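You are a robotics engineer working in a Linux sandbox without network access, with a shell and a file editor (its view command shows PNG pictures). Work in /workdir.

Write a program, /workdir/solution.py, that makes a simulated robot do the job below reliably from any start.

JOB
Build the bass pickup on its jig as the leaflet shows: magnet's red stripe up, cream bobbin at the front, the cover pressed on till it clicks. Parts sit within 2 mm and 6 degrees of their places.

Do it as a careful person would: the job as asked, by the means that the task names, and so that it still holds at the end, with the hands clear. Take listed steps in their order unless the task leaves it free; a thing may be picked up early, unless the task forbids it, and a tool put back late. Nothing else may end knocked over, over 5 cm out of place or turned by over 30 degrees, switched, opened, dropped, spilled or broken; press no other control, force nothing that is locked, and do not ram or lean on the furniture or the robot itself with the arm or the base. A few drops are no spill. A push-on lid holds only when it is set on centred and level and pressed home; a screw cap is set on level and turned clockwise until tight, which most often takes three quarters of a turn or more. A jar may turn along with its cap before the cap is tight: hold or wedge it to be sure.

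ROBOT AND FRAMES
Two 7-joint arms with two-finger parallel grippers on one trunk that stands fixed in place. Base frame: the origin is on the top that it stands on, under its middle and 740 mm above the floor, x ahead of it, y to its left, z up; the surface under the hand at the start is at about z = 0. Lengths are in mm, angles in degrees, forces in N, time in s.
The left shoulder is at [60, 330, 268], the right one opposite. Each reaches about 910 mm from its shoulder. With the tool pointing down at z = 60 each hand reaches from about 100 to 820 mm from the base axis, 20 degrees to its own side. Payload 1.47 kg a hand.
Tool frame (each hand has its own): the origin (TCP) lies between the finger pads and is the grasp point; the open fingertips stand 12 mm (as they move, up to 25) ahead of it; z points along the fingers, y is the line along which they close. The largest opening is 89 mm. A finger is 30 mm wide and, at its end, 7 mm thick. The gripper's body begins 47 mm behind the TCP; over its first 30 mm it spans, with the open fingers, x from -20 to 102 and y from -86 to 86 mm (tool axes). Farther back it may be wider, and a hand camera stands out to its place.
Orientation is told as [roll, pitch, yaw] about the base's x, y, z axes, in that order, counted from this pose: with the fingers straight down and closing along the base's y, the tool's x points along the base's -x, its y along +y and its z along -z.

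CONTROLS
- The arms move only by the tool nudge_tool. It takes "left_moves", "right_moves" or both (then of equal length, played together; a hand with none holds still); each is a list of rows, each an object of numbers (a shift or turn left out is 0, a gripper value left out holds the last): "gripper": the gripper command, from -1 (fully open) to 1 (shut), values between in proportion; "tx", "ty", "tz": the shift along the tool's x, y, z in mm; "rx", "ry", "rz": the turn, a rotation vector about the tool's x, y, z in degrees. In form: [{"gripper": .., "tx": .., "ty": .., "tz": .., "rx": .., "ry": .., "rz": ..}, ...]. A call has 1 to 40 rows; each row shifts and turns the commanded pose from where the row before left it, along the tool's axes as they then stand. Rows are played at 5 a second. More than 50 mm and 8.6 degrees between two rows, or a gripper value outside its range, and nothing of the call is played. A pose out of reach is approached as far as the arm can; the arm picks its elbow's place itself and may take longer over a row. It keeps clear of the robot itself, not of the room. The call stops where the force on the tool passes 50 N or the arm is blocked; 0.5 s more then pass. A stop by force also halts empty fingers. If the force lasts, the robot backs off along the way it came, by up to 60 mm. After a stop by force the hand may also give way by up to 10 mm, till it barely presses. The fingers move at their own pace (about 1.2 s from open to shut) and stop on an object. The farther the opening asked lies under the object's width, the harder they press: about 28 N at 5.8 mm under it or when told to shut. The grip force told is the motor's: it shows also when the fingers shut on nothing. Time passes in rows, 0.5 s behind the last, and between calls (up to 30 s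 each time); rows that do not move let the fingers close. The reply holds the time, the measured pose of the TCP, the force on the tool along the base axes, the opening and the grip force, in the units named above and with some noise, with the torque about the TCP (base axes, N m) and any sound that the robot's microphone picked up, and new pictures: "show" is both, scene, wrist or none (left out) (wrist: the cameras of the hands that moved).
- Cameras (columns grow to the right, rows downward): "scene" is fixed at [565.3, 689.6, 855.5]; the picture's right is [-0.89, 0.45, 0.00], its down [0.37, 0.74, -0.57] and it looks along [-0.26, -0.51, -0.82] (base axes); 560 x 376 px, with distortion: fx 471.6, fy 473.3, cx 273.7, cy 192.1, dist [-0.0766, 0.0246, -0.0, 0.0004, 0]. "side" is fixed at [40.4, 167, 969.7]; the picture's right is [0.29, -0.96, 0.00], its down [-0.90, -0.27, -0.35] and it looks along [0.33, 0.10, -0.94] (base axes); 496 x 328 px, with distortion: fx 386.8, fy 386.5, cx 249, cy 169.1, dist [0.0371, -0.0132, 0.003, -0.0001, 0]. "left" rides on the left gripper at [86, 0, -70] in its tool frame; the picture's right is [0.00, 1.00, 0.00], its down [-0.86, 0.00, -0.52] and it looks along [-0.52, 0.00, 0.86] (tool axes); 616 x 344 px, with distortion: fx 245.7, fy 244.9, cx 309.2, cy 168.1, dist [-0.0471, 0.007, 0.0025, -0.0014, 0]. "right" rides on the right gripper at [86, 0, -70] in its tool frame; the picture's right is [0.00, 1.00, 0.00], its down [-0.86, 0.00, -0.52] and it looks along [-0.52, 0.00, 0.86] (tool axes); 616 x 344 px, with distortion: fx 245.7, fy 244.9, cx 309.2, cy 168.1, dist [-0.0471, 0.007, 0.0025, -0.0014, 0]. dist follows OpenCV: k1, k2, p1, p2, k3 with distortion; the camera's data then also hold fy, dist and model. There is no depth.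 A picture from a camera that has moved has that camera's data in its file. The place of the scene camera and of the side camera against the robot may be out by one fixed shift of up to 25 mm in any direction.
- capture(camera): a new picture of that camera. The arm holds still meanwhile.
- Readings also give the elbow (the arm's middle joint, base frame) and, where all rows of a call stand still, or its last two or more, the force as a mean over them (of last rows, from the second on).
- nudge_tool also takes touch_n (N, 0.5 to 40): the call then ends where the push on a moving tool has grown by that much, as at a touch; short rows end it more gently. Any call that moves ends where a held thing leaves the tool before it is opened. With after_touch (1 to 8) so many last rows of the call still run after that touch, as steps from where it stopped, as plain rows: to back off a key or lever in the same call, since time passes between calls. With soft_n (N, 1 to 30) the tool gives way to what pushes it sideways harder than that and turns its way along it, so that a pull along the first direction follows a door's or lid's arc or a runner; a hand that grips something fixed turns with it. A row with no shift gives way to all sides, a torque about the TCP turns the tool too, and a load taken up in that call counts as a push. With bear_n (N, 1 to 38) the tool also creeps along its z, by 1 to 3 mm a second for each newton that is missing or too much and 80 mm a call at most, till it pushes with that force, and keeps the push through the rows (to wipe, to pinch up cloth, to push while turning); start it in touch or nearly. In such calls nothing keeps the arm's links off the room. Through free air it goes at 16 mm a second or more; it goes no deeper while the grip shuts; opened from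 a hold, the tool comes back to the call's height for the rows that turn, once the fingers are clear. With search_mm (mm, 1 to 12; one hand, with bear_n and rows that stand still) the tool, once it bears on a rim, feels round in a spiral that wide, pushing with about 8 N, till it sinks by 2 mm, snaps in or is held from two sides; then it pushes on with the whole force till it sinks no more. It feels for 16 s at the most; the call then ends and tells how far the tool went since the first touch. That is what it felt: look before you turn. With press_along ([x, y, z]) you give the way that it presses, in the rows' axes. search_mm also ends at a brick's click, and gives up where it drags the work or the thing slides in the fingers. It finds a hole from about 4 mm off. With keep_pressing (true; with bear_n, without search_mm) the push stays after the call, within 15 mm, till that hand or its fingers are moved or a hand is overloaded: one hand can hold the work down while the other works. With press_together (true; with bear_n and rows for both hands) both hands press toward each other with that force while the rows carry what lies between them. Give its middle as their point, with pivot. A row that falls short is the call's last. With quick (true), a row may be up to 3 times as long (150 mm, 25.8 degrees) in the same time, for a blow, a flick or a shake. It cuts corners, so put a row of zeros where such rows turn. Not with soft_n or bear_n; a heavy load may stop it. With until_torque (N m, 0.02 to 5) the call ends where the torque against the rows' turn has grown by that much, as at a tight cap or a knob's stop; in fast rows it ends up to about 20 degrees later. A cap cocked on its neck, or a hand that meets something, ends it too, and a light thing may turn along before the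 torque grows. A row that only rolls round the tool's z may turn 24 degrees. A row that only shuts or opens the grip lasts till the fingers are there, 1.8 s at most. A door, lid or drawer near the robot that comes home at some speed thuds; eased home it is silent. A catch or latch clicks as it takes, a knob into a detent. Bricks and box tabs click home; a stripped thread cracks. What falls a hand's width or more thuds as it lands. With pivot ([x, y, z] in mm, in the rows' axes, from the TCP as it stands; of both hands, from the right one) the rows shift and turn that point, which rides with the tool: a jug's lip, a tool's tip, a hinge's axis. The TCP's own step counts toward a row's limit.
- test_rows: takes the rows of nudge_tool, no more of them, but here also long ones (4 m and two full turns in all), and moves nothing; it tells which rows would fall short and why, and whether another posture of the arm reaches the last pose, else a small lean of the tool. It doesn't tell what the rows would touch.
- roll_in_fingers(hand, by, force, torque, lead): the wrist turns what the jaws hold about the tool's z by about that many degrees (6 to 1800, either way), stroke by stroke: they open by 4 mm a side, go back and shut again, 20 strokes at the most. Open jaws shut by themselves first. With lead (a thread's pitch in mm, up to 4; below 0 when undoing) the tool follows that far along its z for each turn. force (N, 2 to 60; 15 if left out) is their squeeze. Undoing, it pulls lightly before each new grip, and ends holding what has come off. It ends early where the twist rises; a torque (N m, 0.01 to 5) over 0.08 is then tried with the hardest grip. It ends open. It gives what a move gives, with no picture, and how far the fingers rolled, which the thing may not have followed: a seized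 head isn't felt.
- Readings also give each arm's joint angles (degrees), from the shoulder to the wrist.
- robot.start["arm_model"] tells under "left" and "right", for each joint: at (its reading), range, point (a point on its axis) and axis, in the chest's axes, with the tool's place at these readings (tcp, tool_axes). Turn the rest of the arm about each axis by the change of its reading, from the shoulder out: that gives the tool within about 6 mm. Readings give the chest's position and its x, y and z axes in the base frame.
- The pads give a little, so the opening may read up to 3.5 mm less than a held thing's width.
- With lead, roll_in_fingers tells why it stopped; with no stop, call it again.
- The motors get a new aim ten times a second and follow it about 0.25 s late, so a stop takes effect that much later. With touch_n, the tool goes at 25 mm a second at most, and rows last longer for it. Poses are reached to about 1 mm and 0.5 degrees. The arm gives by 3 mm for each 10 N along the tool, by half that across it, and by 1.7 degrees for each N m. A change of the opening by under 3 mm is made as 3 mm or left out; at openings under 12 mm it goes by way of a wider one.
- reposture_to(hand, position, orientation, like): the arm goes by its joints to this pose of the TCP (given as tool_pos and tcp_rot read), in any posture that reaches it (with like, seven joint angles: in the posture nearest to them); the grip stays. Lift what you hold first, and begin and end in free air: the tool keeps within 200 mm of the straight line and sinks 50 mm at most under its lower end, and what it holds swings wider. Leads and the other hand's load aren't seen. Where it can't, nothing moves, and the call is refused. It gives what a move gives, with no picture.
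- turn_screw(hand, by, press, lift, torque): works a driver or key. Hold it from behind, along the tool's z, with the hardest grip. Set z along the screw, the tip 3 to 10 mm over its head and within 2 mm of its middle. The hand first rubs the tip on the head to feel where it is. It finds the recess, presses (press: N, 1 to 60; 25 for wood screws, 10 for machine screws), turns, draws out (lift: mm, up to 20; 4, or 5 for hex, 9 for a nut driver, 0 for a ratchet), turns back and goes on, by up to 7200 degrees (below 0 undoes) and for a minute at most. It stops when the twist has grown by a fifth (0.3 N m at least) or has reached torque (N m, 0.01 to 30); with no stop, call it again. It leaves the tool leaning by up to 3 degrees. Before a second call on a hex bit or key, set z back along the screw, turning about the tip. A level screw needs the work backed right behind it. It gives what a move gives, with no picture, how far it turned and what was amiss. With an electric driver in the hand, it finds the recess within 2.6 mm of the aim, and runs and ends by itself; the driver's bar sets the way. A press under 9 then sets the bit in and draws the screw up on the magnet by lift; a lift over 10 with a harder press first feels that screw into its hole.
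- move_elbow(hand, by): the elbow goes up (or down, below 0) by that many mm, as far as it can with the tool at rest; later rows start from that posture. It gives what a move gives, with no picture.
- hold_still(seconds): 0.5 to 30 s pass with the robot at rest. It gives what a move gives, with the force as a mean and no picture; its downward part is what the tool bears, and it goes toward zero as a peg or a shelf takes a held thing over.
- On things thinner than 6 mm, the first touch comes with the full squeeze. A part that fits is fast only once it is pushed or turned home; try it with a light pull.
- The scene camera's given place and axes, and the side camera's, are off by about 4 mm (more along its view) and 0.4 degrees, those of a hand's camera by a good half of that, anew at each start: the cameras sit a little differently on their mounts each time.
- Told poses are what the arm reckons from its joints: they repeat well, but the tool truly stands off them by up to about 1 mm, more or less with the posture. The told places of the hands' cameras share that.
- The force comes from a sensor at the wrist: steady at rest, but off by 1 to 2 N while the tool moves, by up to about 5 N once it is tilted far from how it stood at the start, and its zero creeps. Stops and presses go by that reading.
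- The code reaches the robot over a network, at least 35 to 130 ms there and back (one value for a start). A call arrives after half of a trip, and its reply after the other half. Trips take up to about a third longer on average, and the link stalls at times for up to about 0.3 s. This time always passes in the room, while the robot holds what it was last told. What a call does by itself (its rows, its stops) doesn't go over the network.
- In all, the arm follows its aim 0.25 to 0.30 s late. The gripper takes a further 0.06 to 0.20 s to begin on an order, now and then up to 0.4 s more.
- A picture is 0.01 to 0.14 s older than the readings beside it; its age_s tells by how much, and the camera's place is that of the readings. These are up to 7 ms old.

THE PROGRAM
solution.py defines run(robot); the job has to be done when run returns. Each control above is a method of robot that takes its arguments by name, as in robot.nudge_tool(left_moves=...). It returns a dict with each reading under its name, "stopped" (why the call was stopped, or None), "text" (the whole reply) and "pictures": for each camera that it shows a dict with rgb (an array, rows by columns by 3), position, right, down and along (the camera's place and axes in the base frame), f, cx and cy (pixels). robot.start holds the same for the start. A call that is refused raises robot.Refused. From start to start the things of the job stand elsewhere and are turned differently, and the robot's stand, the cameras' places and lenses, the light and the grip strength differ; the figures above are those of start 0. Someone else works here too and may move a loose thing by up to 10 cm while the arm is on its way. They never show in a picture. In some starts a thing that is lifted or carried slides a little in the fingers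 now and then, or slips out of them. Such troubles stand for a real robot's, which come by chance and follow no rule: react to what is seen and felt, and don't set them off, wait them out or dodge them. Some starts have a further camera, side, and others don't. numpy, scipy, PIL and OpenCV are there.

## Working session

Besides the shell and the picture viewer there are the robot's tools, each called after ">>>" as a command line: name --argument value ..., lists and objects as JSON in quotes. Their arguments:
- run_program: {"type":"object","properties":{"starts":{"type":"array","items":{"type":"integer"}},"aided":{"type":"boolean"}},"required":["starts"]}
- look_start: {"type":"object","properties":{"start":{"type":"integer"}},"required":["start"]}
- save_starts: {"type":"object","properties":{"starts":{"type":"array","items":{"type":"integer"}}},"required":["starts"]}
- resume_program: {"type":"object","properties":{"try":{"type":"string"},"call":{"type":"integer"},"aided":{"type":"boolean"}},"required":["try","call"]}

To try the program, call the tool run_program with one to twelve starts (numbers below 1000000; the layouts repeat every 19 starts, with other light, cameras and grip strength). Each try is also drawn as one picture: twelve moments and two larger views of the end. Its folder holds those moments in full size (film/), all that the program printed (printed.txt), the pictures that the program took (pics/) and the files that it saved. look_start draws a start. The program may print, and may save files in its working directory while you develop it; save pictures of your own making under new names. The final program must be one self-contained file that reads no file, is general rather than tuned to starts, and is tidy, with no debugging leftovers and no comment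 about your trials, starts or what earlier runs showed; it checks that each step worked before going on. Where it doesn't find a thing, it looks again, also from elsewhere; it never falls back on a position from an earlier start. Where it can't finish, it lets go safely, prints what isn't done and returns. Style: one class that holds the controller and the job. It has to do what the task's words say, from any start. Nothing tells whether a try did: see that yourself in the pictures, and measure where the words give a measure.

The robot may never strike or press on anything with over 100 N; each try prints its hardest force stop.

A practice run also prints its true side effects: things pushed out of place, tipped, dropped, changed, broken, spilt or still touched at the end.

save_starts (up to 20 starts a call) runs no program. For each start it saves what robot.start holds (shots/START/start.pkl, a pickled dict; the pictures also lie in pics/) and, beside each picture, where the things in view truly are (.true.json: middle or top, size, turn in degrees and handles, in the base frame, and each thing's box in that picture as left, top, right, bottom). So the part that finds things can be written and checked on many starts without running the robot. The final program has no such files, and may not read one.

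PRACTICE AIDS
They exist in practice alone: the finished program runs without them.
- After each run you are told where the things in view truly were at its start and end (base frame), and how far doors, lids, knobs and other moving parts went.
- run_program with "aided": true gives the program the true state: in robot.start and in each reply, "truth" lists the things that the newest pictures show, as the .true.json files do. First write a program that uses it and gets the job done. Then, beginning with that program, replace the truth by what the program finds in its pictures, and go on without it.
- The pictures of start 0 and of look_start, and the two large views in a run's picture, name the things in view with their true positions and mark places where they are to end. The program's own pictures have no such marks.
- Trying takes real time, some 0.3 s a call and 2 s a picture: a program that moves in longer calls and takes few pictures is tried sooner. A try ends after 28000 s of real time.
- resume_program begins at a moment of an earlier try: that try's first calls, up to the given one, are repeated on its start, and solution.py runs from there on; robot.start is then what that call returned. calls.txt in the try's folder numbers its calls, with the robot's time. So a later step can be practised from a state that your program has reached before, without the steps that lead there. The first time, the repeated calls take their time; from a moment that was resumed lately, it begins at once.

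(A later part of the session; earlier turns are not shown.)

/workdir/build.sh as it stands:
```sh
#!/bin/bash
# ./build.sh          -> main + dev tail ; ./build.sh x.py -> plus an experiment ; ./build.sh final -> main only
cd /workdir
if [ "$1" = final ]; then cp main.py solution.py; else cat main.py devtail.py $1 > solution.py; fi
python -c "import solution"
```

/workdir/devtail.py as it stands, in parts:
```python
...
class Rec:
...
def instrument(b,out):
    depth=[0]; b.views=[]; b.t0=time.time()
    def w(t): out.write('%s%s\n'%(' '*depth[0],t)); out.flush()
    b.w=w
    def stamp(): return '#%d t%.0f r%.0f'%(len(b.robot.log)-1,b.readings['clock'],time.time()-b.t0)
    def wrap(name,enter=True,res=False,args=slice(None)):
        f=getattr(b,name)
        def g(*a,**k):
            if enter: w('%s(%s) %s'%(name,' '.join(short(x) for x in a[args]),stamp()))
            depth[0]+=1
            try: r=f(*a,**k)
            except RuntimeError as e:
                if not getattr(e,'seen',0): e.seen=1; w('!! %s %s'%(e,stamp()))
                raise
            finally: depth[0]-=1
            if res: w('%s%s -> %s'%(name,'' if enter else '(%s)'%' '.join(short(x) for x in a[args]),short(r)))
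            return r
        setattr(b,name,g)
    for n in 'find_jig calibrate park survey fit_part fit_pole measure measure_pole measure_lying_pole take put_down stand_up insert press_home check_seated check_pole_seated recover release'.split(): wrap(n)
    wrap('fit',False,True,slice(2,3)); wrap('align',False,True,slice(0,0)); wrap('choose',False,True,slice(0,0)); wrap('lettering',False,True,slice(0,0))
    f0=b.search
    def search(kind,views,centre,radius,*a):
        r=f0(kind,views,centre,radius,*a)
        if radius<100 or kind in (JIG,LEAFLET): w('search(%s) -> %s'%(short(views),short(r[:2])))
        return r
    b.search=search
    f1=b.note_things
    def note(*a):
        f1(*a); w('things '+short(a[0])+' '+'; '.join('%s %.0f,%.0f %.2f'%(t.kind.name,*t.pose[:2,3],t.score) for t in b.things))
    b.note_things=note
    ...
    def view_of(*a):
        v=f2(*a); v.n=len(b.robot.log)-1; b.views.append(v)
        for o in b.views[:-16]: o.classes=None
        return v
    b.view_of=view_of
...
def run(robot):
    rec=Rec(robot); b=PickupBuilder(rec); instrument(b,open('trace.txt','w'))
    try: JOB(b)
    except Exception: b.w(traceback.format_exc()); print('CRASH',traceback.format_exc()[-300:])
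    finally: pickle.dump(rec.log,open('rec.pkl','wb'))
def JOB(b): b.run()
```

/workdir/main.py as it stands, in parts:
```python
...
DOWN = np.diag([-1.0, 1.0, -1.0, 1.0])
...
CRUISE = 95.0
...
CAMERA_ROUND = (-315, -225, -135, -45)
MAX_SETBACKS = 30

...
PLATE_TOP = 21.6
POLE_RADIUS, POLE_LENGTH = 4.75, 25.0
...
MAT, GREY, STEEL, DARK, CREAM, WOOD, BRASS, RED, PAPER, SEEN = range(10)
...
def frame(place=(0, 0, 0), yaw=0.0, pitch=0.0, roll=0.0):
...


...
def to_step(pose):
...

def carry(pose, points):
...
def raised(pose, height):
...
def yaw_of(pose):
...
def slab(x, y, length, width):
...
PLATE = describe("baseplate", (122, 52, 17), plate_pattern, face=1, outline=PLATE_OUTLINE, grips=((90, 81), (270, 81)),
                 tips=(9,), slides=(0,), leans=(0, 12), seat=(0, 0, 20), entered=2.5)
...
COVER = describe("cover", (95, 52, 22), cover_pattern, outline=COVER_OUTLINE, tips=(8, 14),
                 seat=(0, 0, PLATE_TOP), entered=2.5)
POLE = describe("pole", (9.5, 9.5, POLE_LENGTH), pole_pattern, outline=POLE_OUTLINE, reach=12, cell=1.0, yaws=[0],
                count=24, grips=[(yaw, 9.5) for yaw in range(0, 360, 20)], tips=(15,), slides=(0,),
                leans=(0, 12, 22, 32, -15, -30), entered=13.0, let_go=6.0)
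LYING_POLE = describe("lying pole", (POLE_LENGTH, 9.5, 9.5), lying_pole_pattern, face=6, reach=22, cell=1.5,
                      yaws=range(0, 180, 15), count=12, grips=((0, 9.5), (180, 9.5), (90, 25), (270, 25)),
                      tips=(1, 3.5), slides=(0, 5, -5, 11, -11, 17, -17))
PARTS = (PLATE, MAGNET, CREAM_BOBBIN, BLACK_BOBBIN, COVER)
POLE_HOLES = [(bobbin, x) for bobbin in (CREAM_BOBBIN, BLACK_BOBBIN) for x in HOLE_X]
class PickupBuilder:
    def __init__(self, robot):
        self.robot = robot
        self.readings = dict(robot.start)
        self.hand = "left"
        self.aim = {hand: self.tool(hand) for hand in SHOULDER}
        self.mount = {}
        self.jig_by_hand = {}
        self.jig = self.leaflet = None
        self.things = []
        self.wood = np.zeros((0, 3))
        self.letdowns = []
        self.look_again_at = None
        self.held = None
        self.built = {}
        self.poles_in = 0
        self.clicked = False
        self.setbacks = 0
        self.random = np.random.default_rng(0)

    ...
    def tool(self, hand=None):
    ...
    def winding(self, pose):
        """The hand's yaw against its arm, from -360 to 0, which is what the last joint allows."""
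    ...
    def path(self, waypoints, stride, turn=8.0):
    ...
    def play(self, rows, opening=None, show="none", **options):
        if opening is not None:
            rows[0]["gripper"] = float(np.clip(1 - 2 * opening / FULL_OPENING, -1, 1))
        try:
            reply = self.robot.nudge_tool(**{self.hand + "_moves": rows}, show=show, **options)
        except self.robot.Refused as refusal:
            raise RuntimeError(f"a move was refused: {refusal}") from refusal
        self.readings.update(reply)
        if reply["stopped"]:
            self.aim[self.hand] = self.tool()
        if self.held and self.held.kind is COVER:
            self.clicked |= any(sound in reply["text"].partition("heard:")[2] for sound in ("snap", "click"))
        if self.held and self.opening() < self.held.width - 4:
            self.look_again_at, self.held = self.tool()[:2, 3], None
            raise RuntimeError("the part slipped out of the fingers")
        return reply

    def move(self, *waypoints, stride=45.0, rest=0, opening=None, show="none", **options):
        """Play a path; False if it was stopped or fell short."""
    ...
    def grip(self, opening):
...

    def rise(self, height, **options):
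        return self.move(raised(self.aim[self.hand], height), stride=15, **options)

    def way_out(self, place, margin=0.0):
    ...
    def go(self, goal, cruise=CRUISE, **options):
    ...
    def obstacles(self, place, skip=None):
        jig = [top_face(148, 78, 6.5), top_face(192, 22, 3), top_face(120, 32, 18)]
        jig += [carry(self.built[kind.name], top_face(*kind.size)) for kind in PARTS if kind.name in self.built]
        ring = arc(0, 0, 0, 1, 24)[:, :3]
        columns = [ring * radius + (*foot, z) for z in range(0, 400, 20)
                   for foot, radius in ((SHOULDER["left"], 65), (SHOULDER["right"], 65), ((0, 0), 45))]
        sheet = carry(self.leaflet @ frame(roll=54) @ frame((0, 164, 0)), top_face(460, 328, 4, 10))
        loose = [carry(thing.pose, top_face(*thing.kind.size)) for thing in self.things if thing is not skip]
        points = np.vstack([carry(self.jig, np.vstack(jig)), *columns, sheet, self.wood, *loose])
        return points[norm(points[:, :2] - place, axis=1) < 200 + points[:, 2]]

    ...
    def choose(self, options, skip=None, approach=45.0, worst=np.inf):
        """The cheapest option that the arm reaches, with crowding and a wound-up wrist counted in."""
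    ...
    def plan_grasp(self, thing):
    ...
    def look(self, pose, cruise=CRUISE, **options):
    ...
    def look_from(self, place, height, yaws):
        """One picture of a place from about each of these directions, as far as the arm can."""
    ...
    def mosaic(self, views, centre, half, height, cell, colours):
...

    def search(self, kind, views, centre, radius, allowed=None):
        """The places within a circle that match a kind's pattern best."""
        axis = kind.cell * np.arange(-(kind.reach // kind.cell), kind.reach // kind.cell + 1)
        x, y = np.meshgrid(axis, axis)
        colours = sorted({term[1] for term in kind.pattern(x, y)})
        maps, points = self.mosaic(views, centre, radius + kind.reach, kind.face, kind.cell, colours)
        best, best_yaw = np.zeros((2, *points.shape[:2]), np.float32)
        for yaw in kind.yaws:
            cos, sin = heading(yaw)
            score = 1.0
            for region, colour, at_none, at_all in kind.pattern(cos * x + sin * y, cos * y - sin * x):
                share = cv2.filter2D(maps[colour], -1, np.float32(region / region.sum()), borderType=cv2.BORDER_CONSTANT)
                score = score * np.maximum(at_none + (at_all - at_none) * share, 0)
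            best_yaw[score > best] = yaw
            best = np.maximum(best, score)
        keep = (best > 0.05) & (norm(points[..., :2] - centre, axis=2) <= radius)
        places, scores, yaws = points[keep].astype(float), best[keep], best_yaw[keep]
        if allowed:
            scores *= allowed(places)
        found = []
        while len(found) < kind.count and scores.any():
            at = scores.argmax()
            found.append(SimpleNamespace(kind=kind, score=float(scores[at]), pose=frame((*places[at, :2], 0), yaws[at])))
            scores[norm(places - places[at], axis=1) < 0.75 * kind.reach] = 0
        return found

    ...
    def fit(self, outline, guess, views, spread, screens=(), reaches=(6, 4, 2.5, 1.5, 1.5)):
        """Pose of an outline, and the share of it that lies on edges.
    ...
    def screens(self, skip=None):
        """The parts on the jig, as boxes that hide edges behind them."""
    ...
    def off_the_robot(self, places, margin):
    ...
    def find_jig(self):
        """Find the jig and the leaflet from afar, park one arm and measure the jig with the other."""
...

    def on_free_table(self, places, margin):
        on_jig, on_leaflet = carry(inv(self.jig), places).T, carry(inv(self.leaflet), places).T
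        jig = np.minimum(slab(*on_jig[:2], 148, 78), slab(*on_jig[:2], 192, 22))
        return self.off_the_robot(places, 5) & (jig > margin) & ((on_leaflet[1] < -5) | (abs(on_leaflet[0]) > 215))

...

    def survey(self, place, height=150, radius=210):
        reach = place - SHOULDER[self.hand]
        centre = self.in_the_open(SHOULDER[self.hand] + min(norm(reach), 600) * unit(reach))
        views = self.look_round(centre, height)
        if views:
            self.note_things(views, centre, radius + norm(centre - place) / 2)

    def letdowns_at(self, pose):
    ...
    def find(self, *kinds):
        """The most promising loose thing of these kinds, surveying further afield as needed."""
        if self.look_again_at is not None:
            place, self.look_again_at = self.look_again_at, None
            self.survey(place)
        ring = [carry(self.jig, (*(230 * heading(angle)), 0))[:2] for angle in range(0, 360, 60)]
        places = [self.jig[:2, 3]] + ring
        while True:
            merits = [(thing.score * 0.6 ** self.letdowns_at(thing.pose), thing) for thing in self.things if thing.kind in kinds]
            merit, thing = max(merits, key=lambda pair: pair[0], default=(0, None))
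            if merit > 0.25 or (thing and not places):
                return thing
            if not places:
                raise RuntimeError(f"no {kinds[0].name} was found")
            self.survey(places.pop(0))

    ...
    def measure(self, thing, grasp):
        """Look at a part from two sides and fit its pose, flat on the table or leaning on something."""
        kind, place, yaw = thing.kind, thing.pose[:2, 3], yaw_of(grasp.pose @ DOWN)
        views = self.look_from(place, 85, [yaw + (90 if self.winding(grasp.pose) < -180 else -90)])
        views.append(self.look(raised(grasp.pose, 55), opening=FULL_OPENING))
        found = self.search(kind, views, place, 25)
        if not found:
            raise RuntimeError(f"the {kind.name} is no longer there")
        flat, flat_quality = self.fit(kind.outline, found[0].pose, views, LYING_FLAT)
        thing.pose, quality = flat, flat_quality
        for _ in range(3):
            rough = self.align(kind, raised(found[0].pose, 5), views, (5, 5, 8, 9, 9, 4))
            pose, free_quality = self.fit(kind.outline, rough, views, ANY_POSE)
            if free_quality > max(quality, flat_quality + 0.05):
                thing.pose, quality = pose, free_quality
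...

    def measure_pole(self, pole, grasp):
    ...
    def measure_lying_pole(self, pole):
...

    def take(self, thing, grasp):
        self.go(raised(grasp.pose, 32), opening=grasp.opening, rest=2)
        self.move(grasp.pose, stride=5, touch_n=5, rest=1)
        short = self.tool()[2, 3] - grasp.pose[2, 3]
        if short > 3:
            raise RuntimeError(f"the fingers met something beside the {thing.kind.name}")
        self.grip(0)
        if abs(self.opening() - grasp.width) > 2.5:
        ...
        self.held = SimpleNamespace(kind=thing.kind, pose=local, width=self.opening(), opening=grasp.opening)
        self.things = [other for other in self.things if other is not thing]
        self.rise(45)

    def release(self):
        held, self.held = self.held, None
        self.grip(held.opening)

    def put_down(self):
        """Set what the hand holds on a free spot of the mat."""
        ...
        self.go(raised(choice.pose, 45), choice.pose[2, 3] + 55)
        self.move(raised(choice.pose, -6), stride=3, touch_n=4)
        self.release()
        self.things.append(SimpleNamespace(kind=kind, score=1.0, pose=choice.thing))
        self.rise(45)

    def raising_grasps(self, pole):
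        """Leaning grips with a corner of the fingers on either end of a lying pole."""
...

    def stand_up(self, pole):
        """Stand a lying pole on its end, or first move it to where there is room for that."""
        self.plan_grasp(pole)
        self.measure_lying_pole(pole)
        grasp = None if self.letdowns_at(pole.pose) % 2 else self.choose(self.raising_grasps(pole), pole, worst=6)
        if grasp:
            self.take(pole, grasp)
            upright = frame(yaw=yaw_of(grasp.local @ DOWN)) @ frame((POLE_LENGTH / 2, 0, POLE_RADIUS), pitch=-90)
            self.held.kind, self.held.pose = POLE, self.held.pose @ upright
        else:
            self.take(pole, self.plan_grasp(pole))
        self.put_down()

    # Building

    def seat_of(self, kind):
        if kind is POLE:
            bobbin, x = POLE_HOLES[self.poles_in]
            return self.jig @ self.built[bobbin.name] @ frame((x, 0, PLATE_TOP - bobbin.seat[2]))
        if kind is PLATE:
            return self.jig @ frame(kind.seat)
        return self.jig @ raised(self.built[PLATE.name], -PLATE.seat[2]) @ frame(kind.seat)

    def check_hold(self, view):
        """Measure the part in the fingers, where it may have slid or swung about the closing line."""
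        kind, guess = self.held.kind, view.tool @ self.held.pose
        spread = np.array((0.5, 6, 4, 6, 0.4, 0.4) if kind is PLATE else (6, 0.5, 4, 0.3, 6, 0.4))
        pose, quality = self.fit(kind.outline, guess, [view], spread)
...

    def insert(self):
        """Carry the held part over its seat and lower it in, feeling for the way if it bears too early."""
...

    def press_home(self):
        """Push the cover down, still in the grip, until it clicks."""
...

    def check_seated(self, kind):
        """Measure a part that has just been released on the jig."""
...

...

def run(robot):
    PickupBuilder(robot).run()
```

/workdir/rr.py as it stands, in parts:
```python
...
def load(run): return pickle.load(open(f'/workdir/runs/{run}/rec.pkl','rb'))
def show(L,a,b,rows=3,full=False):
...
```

```bash
cd /workdir
grep -n "def truth" -A12 col.py | head -30; cat > /tmp/a.py <<'E'
import sys; sys.path.insert(0,'/workdir')
import json,glob,numpy as np
J={s:(353,199,-135) for s in range(19)}
for s in (2,16,17): J[s]=(318,163,-135)
J[6]=(261,-260,-90);J[8]=J[18]=(310,12,0);J[15]=(339,-9,180)
for s in range(19):
    T={}
    for f in glob.glob(f'/workdir/shots/{s}/pics/*.true.json'):
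        d=json.load(open(f)); d=d if isinstance(d,list) else d.get('things',d)
        for t in d: T[t['name']]=t
    if s==0: print(list(T.values())[:2], list(T))
    x,y,a=J[s]; c,n=np.cos(np.radians(a)),np.sin(np.radians(a))
    P=[]
    for k,t in T.items():
        p=np.array(t.get('middle') or t.get('top') or t.get('at'))[:2]-(x,y); P.append((k,c*p[0]+n*p[1],-n*p[0]+c*p[1]))
    Q=np.array([p[1:] for p in P if any(w in p[0] for w in('pole','bobbin','cover','magnet','plate')) and 'rest' not in p[0]])
    print(s,len(Q),Q.min(0).round(),Q.max(0).round(),np.hypot(*Q.T).max().round(),[(k,round(a),round(b)) for k,a,b in P if 'leaf' in k])
E
python /tmp/a.py
```

```text
3:def truth(s):
4-    T={}
5-    for f in glob.glob(f'/workdir/shots/{s}/pics/*.true.json'):
6-        for t in json.load(open(f))['things']: T[(t['name'],tuple(t['centre']))]=t
7-    return list(T.values())
8-def logc(rgb):
9-    l=np.log(cv2.GaussianBlur(rgb.astype(np.float32),(0,0),0.7)+4); return np.dstack([l[...,0]-l[...,1],l[...,2]-l[...,1],l.mean(2)])
10-def mat(c):
11-    b=c[...,1]-c[...,0]; ok=(c[...,2]>np.log(30))&(abs(c[...,0]+c[...,1])<.25)
12-    t=np.percentile(b[ok],96); m=ok&(b>t-.13); return np.median(c[m],0)
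13-if __name__=='__main__':
14-  A={}
15-  for s in (0,1,2,3,4,5,6,8,13,15,16,18):
[{'name': 'brass baseplate', 'centre': [306.0, 337.0, 9.0], 'size': [122.0, 52.0, 17.0], 'yaw': 92.0, 'tilt': 0, 'foot_top_z': [0.0, 17.0], 'box': [147, 35, 223, 74]}, {'name': 'bar magnet', 'centre': [465.0, 210.0, 3.0], 'size': [64.0, 12.0, 6.0], 'yaw': 51.0, 'tilt': 0, 'foot_top_z': [0.0, 6.0], 'box': [123, 132, 158, 157]}] ['brass baseplate', 'bar magnet', 'cream bobbin', 'black bobbin', 'pole piece', 'pickup cover', 'leaflet', 'magnet rest', 'pole rack']Traceback (most recent call last):
  File "/tmp/a.py", line 15, in <module>
    p=np.array(t.get('middle') or t.get('top') or t.get('at'))[:2]-(x,y); P.append((k,c*p[0]+n*p[1],-n*p[0]+c*p[1]))
      ~~~~~~~~~~~~~~~~~~~~~~~~~~~~~~~~~~~~~~~~~~~~~~~~~~~~~~~~^^^^
IndexError: too many indices for array: array is 0-dimensional, but 1 were indexed
```

```bash
cd /workdir; cat > lay.py <<'E'
import json,glob,numpy as np
J={s:(353,199,-135) for s in range(19)}
for s in (2,16,17): J[s]=(318,163,-135)
J[6]=(261,-260,-90);J[8]=J[18]=(310,12,0);J[15]=(339,-9,180)
def truth(s):
    T={}
    for f in glob.glob(f'/workdir/shots/{s}/pics/*.true.json'):
        for t in json.load(open(f))['things']: T[(t['name'],tuple(t['centre']))]=t
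    return list(T.values())
if __name__=='__main__':
  for s in range(19):
    x,y,a=J[s]; c,n=np.cos(np.radians(a)),np.sin(np.radians(a))
    P=[]
    for t in truth(s):
        p=np.array(t['centre'])[:2]-(x,y); P.append((t['name'],c*p[0]+n*p[1],-n*p[0]+c*p[1],t))
    Q=np.array([p[1:3] for p in P if not any(w in p[0] for w in('rest','rack','leaf'))])
    print(s,len(Q),Q.min(0).round(),Q.max(0).round(),np.hypot(*Q.T).max().round(),[(k[:6],round(a),round(b))+((t['size'],) if s==0 else ()) for k,a,b,t in P if k in('leaflet','magnet rest','pole rack')])
E
python lay.py
```

```text
0 13 [-232. -174.] [229. 129.] 288.0 [('leafle', -51, 310, [420.0, 193.0, 265.0]), ('magnet', 1, 101, [52.0, 30.0, 10.0]), ('pole r', 190, -39, [125.0, 70.0, 13.0])]
1 13 [-211. -116.] [268. 199.] 284.0 [('leafle', 21, 335), ('magnet', 13, 100)]
2 13 [-223. -184.] [202. 173.] 273.0 [('leafle', 0, 325), ('magnet', 0, 100)]
3 13 [-165. -220.] [275. 129.] 307.0 [('leafle', -53, 329), ('magnet', -7, 113)]
4 12 [-219. -172.] [235. 214.] 268.0 [('leafle', 31, 341), ('magnet', 1, 101), ('pole r', 190, -39)]
5 13 [-207. -128.] [264. 168.] 293.0 [('leafle', 49, 298), ('magnet', 1, 101)]
6 13 [-217. -107.] [313. 171.] 324.0 [('pole r', 190, -41), ('leafle', -37, 343), ('magnet', 0, 99)]
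7 13 [-156. -192.] [233. 163.] 236.0 [('magnet', 1, 101), ('leafle', -45, 320), ('pole r', 190, -39)]
8 13 [-177. -155.] [315. 217.] 337.0 [('leafle', 86, 355), ('magnet', 9, 117), ('pole r', 190, -42)]
9 13 [-267. -111.] [282. 177.] 290.0 [('leafle', -23, 334), ('magnet', 1, 101), ('pole r', 190, -39)]
10 13 [-183. -161.] [316. 155.] 320.0 [('leafle', 51, 339), ('magnet', 1, 101)]
11 13 [-180. -209.] [331. 165.] 333.0 [('leafle', -67, 327), ('magnet', 4, 84)]
12 13 [-163. -193.] [244. 158.] 311.0 [('leafle', 1, 335), ('magnet', 1, 101)]
13 13 [-194. -153.] [293. 163.] 312.0 [('leafle', -60, 329), ('magnet', 1, 101)]
14 13 [-186. -144.] [297. 184.] 301.0 [('leafle', -106, 332), ('magnet', 18, 124)]
15 13 [-221. -187.] [262. 147.] 266.0 [('leafle', -20, 301), ('magnet', -1, 101)]
16 13 [-240.  -86.] [249. 165.] 252.0 [('leafle', 12, 302), ('magnet', 0, 100)]
17 13 [-210. -140.] [275. 219.] 315.0 [('leafle', -11, 315), ('magnet', -5, 90)]
18 13 [-246. -256.] [186. 205.] 290.0 [('leafle', 73, 337), ('magnet', 0, 98), ('pole r', 190, -42)]
```

```bash
cd /workdir; cat > /tmp/e.py <<'E'
import re
s=open('/workdir/main.py').read()
def rep(a,b,n=1):
    global s
    assert s.count(a)>=1,a
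    assert n==0 or s.count(a)==n,(s.count(a),a)
    s=s.replace(a,b)
def cut(a,b,new):
    global s
    i=s.index(a); j=s.index(b,i); s=s[:i]+new+s[j:]
rep("MAX_SETBACKS = 30","ATTEMPTS = 9\nLIKELY = 0.45")
rep("""        self.poles_in = 0
        self.clicked = False
        self.setbacks = 0
""","""        self.filled = set()
        self.clicked = False
""")
rep("        self.held = None\n        self.built","        self.target = self.held = None\n        self.built")
rep('''    def rise(self, height, **options):
        return self.move(raised(self.aim[self.hand], height), stride=15, **options)
''','''    def settle(self):
        """Take the measured pose for the commanded one, so that the next move makes up the difference."""
        self.aim[self.hand] = self.tool()

    def rise(self, height, stride=15.0):
        self.move(raised(self.aim[self.hand], height), stride=stride, rest=1)
        self.settle()

    def lower(self, goal, stride=2.5, force=5.0):
        """Go down by touch, past light bumps; how far above the goal the hand comes to rest."""
        for _ in range(3):
            before = self.tool()[2, 3]
            if self.move(goal, stride=stride, touch_n=force, rest=1) or before - self.tool()[2, 3] < 0.7:
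                break
            if self.tool()[2, 3] - goal[2, 3] < 1:
                break
        return self.tool()[2, 3] - goal[2, 3]
''')
rep("""        if reply["stopped"]:
            self.aim[self.hand] = self.tool()
""","""        if reply["stopped"]:
            self.settle()
""")
rep("""                self.aim[self.hand] = self.tool()
                return False""","""                self.settle()
                return False""")
rep("for thing in self.things if thing is not skip]","for thing in self.things\n                 if thing is not skip and thing.score > LIKELY]")
# search with a floor
rep("def search(self, kind, views, centre, radius, allowed=None):","def search(self, kind, views, centre, radius, allowed=None, floor=0.0):")
rep('"""The places within a circle that match a kind\'s pattern best."""','"""The places within a circle that match a kind\'s pattern best, for things resting at this height."""')
rep("radius + kind.reach, kind.face, kind.cell, colours)","radius + kind.reach, floor + kind.face, kind.cell, colours)")
rep("pose=frame((*places[at, :2], 0), yaws[at])))","pose=frame((*places[at, :2], floor), yaws[at])))")
cut("    def on_free_table","    def survey",'''    def on_the_table(self, places, margin):
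        """Which places lie in front of the leaflet and this far off the robot's feet."""
        along, behind, _ = carry(inv(self.leaflet), places).T
        return self.off_the_robot(places, margin) & (behind < np.where(abs(along) < 215, -5, 40))

    def beside_jig(self, places):
        x, y, _ = carry(inv(self.jig), places).T
        return np.minimum(slab(x, y, 148, 78), slab(x, y, 192, 22))

    def deck(self):
        """The height of the top of what stands on the jig."""
        return max([18.0] + [kind.seat[2] + kind.face for kind in PARTS if kind.name in self.built])

    def note_things(self, views, centre, radius):
        """Replace what is known within a circle by what these pictures show."""
        self.things = [thing for thing in self.things if norm(thing.pose[:2, 3] - centre) > radius]
        for kind in PARTS:
            if kind.name not in self.built:
                found = self.search(kind, views, centre, radius, lambda places: self.on_the_table(places, 10))
                if norm(centre - self.jig[:2, 3]) < radius:
                    found += self.search(kind, views, self.jig[:2, 3], 70, floor=self.deck())
                best = max([thing.score for thing in found], default=0)
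                self.things += [thing for thing in found if thing.score > max(0.12, 0.8 * best)]
        parts = list(self.things)

        def unclaimed(places):
            free = self.on_the_table(places, 5) & (self.beside_jig(places) > 2)
            for part in parts:
                free &= slab(*carry(inv(part.pose), places).T[:2], *part.kind.size[:2]) > 4
            return free

        maps, points = self.mosaic(views, centre, radius, 11, 2.0, [WOOD])
        wood = points[cv2.erode(maps[WOOD], np.ones((2, 2))) > 0.5] + [0, 0, 1]
        self.wood = np.r_[self.wood[norm(self.wood[:, :2] - centre, axis=1) > radius],
                          wood[unclaimed(wood) & (norm(wood[:, :2] - centre, axis=1) <= radius)]]
        poles = [thing for kind in (POLE, LYING_POLE) for thing in self.search(kind, views, centre, radius, unclaimed)]
        for pole in sorted(poles, key=lambda pole: -pole.score):
            rivals = [thing for thing in self.things if thing.kind in (POLE, LYING_POLE) and thing.kind is not pole.kind]
            if pole.score > 0.25 and all(norm(rival.pose[:2, 3] - pole.pose[:2, 3]) > 20 for rival in rivals):
                self.things.append(pole)

''')
rep("if merit > 0.25 or (thing and not places):","if merit > LIKELY or (thing and not places):")
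rep("thing.score * 0.6 ** self.letdowns_at(thing.pose)","thing.score * 0.8 ** self.letdowns_at(thing.pose)")
rep("""        found = self.search(kind, views, place, 25)
        if not found:""","""        found = self.search(kind, views, place, 25, floor=thing.pose[2, 3])
        if not found:""")
cut("    def take(self","        self.grip(0)",'''    def take(self, thing, grasp):
        self.go(raised(grasp.pose, 42), opening=grasp.opening, rest=1)
        self.move(raised(grasp.pose, thing.kind.size[2] + 8), stride=5, rest=1)
        self.settle()
        if self.lower(grasp.pose, 5) > 3:
            raise RuntimeError(f"the fingers met something beside the {thing.kind.name}")
''')
rep("""        self.things = [other for other in self.things if other is not thing]
        self.rise(45)
""","""        self.target, self.things = None, [other for other in self.things if other is not thing]
        self.rise(45)
""")
rep("""        self.grip(held.opening)
""","""        self.grip(held.opening)
        self.rise(45, stride=50)
""")
rep("""        self.move(raised(choice.pose, -6), stride=3, touch_n=4)
        self.release()
        self.things.append(SimpleNamespace(kind=kind, score=1.0, pose=choice.thing))
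        self.rise(45)
""","""        self.move(raised(choice.pose, -6), stride=3, touch_n=4)
        self.release()
        self.things.append(SimpleNamespace(kind=kind, score=1.0, pose=choice.thing))
""")
cut("    def seat_of","    def check_hold",'''    def seat_of(self, kind):
        if kind is PLATE:
            return self.jig @ frame(kind.seat)
        return self.jig @ raised(self.built[PLATE.name], -PLATE.seat[2]) @ frame(kind.seat)

    def seat_in(self, hole):
        bobbin, x = POLE_HOLES[hole]
        return self.jig @ self.built[bobbin.name] @ frame((x, 0, PLATE_TOP - bobbin.seat[2]))

''')
rep("(0.5, 6, 4, 6, 0.4, 0.4) if kind is PLATE else (6, 0.5, 4, 0.3, 6, 0.4)","(0.5, 4, 4, 6, 0.4, 0.4) if kind is PLATE else (4, 0.5, 4, 0.3, 6, 0.4)")
cut("    def insert(self","    def press_home",'''    def insert(self, seat):
        """Carry the held part over its seat and lower it in, feeling for the way if it bears too early."""
        kind = self.held.kind
        if kind is POLE:
            seat = seat @ frame(yaw=-yaw_of(inv(self.held.pose) @ DOWN))
        choice = self.choose([SimpleNamespace(pose=raised(seat @ frame(yaw=turn) @ inv(self.held.pose), 12), turn=turn,
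                                              opening=self.held.opening, cost=4.0 * (turn % 180 != 0))
                              for turn in range(0, 360, 30 if kind is POLE else 180)])
        if choice is None:
            raise RuntimeError(f"the {kind.name} cannot be brought to the jig in this grip")
        seat = seat @ frame(yaw=choice.turn)
        clear = (50 if self.deck() > 30 else 41) - seat[2, 3]
        for _ in range(3):
            above = raised(seat @ inv(self.held.pose), clear + 8)
            if kind is POLE:
                self.go(above, above[2, 3], rest=1)
            else:
                self.check_hold(self.look(above, above[2, 3]))
            goal = seat @ inv(self.held.pose)
            self.move(raised(goal, clear), stride=3, rest=1)
            self.settle()
            if self.lower(raised(goal, kind.let_go)) + kind.let_go > kind.entered:
                self.play([{}, {}, {}], bear_n=8, search_mm=5, press_along=np.round(-self.tool()[2, :3], 3).tolist())
                self.settle()
            if self.tool()[2, 3] - goal[2, 3] < kind.entered + 1:
                return
            self.rise(above[2, 3] - self.tool()[2, 3] + 10, stride=50)
        raise RuntimeError(f"the {kind.name} did not go in")

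''')
cut("    def check_seated","def run(robot)",'''    def look_at_jig(self, place):
        yaw = yaw_of(self.aim[self.hand] @ DOWN)
        side = 90 if self.winding(self.aim[self.hand]) < -180 else -90
        if norm(self.aim[self.hand][:2, 3] - place) < 30:
            return [self.look(self.aim[self.hand])] + self.look_from(place, 105, [yaw + side])
        return self.look_from(place, 105, [yaw, yaw + side])

    def is_seated(self, kind):
        """Measure whether a part sits in its place on the jig, and if so note just how."""
        seat = self.seat_of(kind)
        views = self.look_at_jig(seat[:2, 3])
        if not views or not any(found.score > 0.3 for found in self.search(kind, views, seat[:2, 3], 4, floor=seat[2, 3])):
            return False
        pose, quality = self.fit(kind.outline, seat, views, (3, 3, 3, 2, 3, 3), self.screens(), (4, 3, 2, 1.5, 1.5))
        off = to_step(inv(seat) @ pose)
        if quality < 0.5 or norm(off[:2]) > 1.8 or off[2] > 1.6 or abs(off[3]) > 4 or norm(off[4:]) > 2.5:
            return False
        pose = inv(self.jig) @ pose
        self.built[kind.name] = frame((*pose[:2, 3], kind.seat[2]), yaw_of(pose))
        self.things = [thing for thing in self.things if thing.kind is not kind]
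        return True

    def is_filled(self, hole, views):
        seat = self.seat_in(hole)
        self.search(POLE, views, seat[:2, 3], 8, floor=seat[2, 3])
        self.fit(POLE.outline, seat, views, (2, 2) + (0.01,) * 4, reaches=(2.5, 2, 1.5))
        return True

    def fit_part(self, kind, again):
        if again and (kind is not COVER or self.clicked) and self.is_seated(kind):
            return
        if self.clicked:
            raise RuntimeError("the cover clicked but is not seen to sit right")
        self.target = thing = self.find(kind)
        self.measure(thing, self.plan_grasp(thing))
        self.take(thing, self.plan_grasp(thing))
        self.insert(self.seat_of(kind))
        if kind is COVER:
            self.press_home()
        self.release()
        if not self.is_seated(kind):
            self.look_again_at = self.jig[:2, 3]
            raise RuntimeError(f"the {kind.name} does not sit right")

    def fit_pole(self, hole, again):
        self.target = pole = self.find(POLE, LYING_POLE)
        if pole.kind is LYING_POLE:
            self.target = pole = self.stand_up(pole)
        grasp = self.plan_grasp(pole)
        self.measure_pole(pole, grasp)
        self.take(pole, grasp)
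        self.insert(self.seat_in(hole))
        self.release()
        if not self.is_filled(hole, [self.look(self.aim[self.hand])]):
            self.look_again_at = self.jig[:2, 3]
            raise RuntimeError("the pole does not stand in its hole")
        self.filled.add(hole)

    def recover(self):
        """Get the hand free and clear after a setback."""
        if self.target is not None and self.look_again_at is None:
            self.look_again_at = self.target.pose[:2, 3]
            self.letdowns.append(self.look_again_at)
            self.things = [thing for thing in self.things if thing is not self.target]
        self.target = None
        self.settle()
        self.rise(max(CRUISE - self.tool()[2, 3], 0), stride=30)
        if self.held:
            self.put_down()

    def persist(self, step, subject):
        for attempt in range(ATTEMPTS):
            try:
                if attempt:
                    self.recover()
                step(subject, attempt > 0)
                return
            except RuntimeError as trouble:
                print(f"Setback: {trouble}")
        raise RuntimeError("too many setbacks")

    def build(self):
        self.find_jig()
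        for kind in PARTS[:-1]:
            self.persist(self.fit_part, kind)
        self.survey(self.jig[:2, 3], 200, 280)
        for hole in range(len(POLE_HOLES)):
            self.persist(self.fit_pole, hole)
        self.persist(self.fit_part, COVER)

    def run(self):
        try:
            self.build()
            print("The pickup is built and the cover has clicked.")
        except RuntimeError as trouble:
            missing = [kind.name for kind in PARTS if kind.name not in self.built]
            print(f"Stopped: {trouble}. Not fitted: {', '.join(missing)}; poles in: {len(self.filled)} of 8.")
        try:
            self.recover()
            self.rise(100, stride=45)
        except RuntimeError as trouble:
            print(f"While clearing the hand: {trouble}")


''')
cut("    def stand_up(self","    # Building",'''    def stand_up(self, pole):
        """Stand a lying pole on its end, moving it first to where there is room for that if need be."""
        for _ in range(2):
            self.target = pole
            self.plan_grasp(pole)
            self.measure_lying_pole(pole)
            grasp = None if self.letdowns_at(pole.pose) % 2 else self.choose(self.raising_grasps(pole), pole, worst=6)
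            if grasp:
                self.take(pole, grasp)
                upright = frame(yaw=yaw_of(grasp.local @ DOWN)) @ frame((POLE_LENGTH / 2, 0, POLE_RADIUS), pitch=-90)
                self.held.kind, self.held.pose = POLE, self.held.pose @ upright
                return self.put_down()
            self.take(pole, self.plan_grasp(pole))
            pole = self.put_down()
        raise RuntimeError("there is no room to stand the pole up")

''')
rep("""        self.things.append(SimpleNamespace(kind=kind, score=1.0, pose=choice.thing))
""","""        self.things.append(SimpleNamespace(kind=kind, score=1.0, pose=choice.thing))
        return self.things[-1]
""")
open('/workdir/main.py','w').write(s)

s=open('/workdir/devtail.py').read()
rep("depth=[0]; b.views=[]; b.t0","depth=[0]; b.t0")
rep("check_seated check_pole_seated recover release'.split(): wrap(n)","recover'.split(): wrap(n)\n    wrap('is_seated',True,True); wrap('is_filled',True,True,slice(0,1))")
rep("""    def search(kind,views,centre,radius,*a):
        r=f0(kind,views,centre,radius,*a)
        if radius<100 or""","""    def search(kind,views,centre,radius,*a,**k):
        r=f0(kind,views,centre,radius,*a,**k)
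        if radius<60 or""")
rep("""; b.views.append(v)
        for o in b.views[:-16]: o.classes=None
""","\n")
rep("for t in b.things))","for t in sorted(b.things,key=lambda t:-t.score)[:17]))")
rep("""def run(robot):
    rec=Rec(robot); b=PickupBuilder(rec); instrument(b,open('trace.txt','w'))
""","""import builtins
SAID=[]
def print(t): SAID.append(t)
def run(robot):
    rec=Rec(robot); b=PickupBuilder(rec); instrument(b,open('trace.txt','w'))
""")
rep("""    finally: pickle.dump(rec.log,open('rec.pkl','wb'))""","""    finally:
        b.w('\\n'.join(SAID)); builtins.print(len(SAID)-1,'setbacks;',SAID[-1][-150:] if SAID else '')
        pickle.dump(rec.log,open('rec.pkl','wb'))""")
open('/workdir/devtail.py','w').write(s)
E
python /tmp/e.py && ./build.sh && python -m pyflakes main.py 2>&1 | head; sed -i 's/^MAX_SETBACKS.*//' main.py; grep -n "ATTEMPTS" main.py
```

```text
python3.13: No module named pyflakes
24:ATTEMPTS = 9
1134:        for attempt in range(ATTEMPTS):
```

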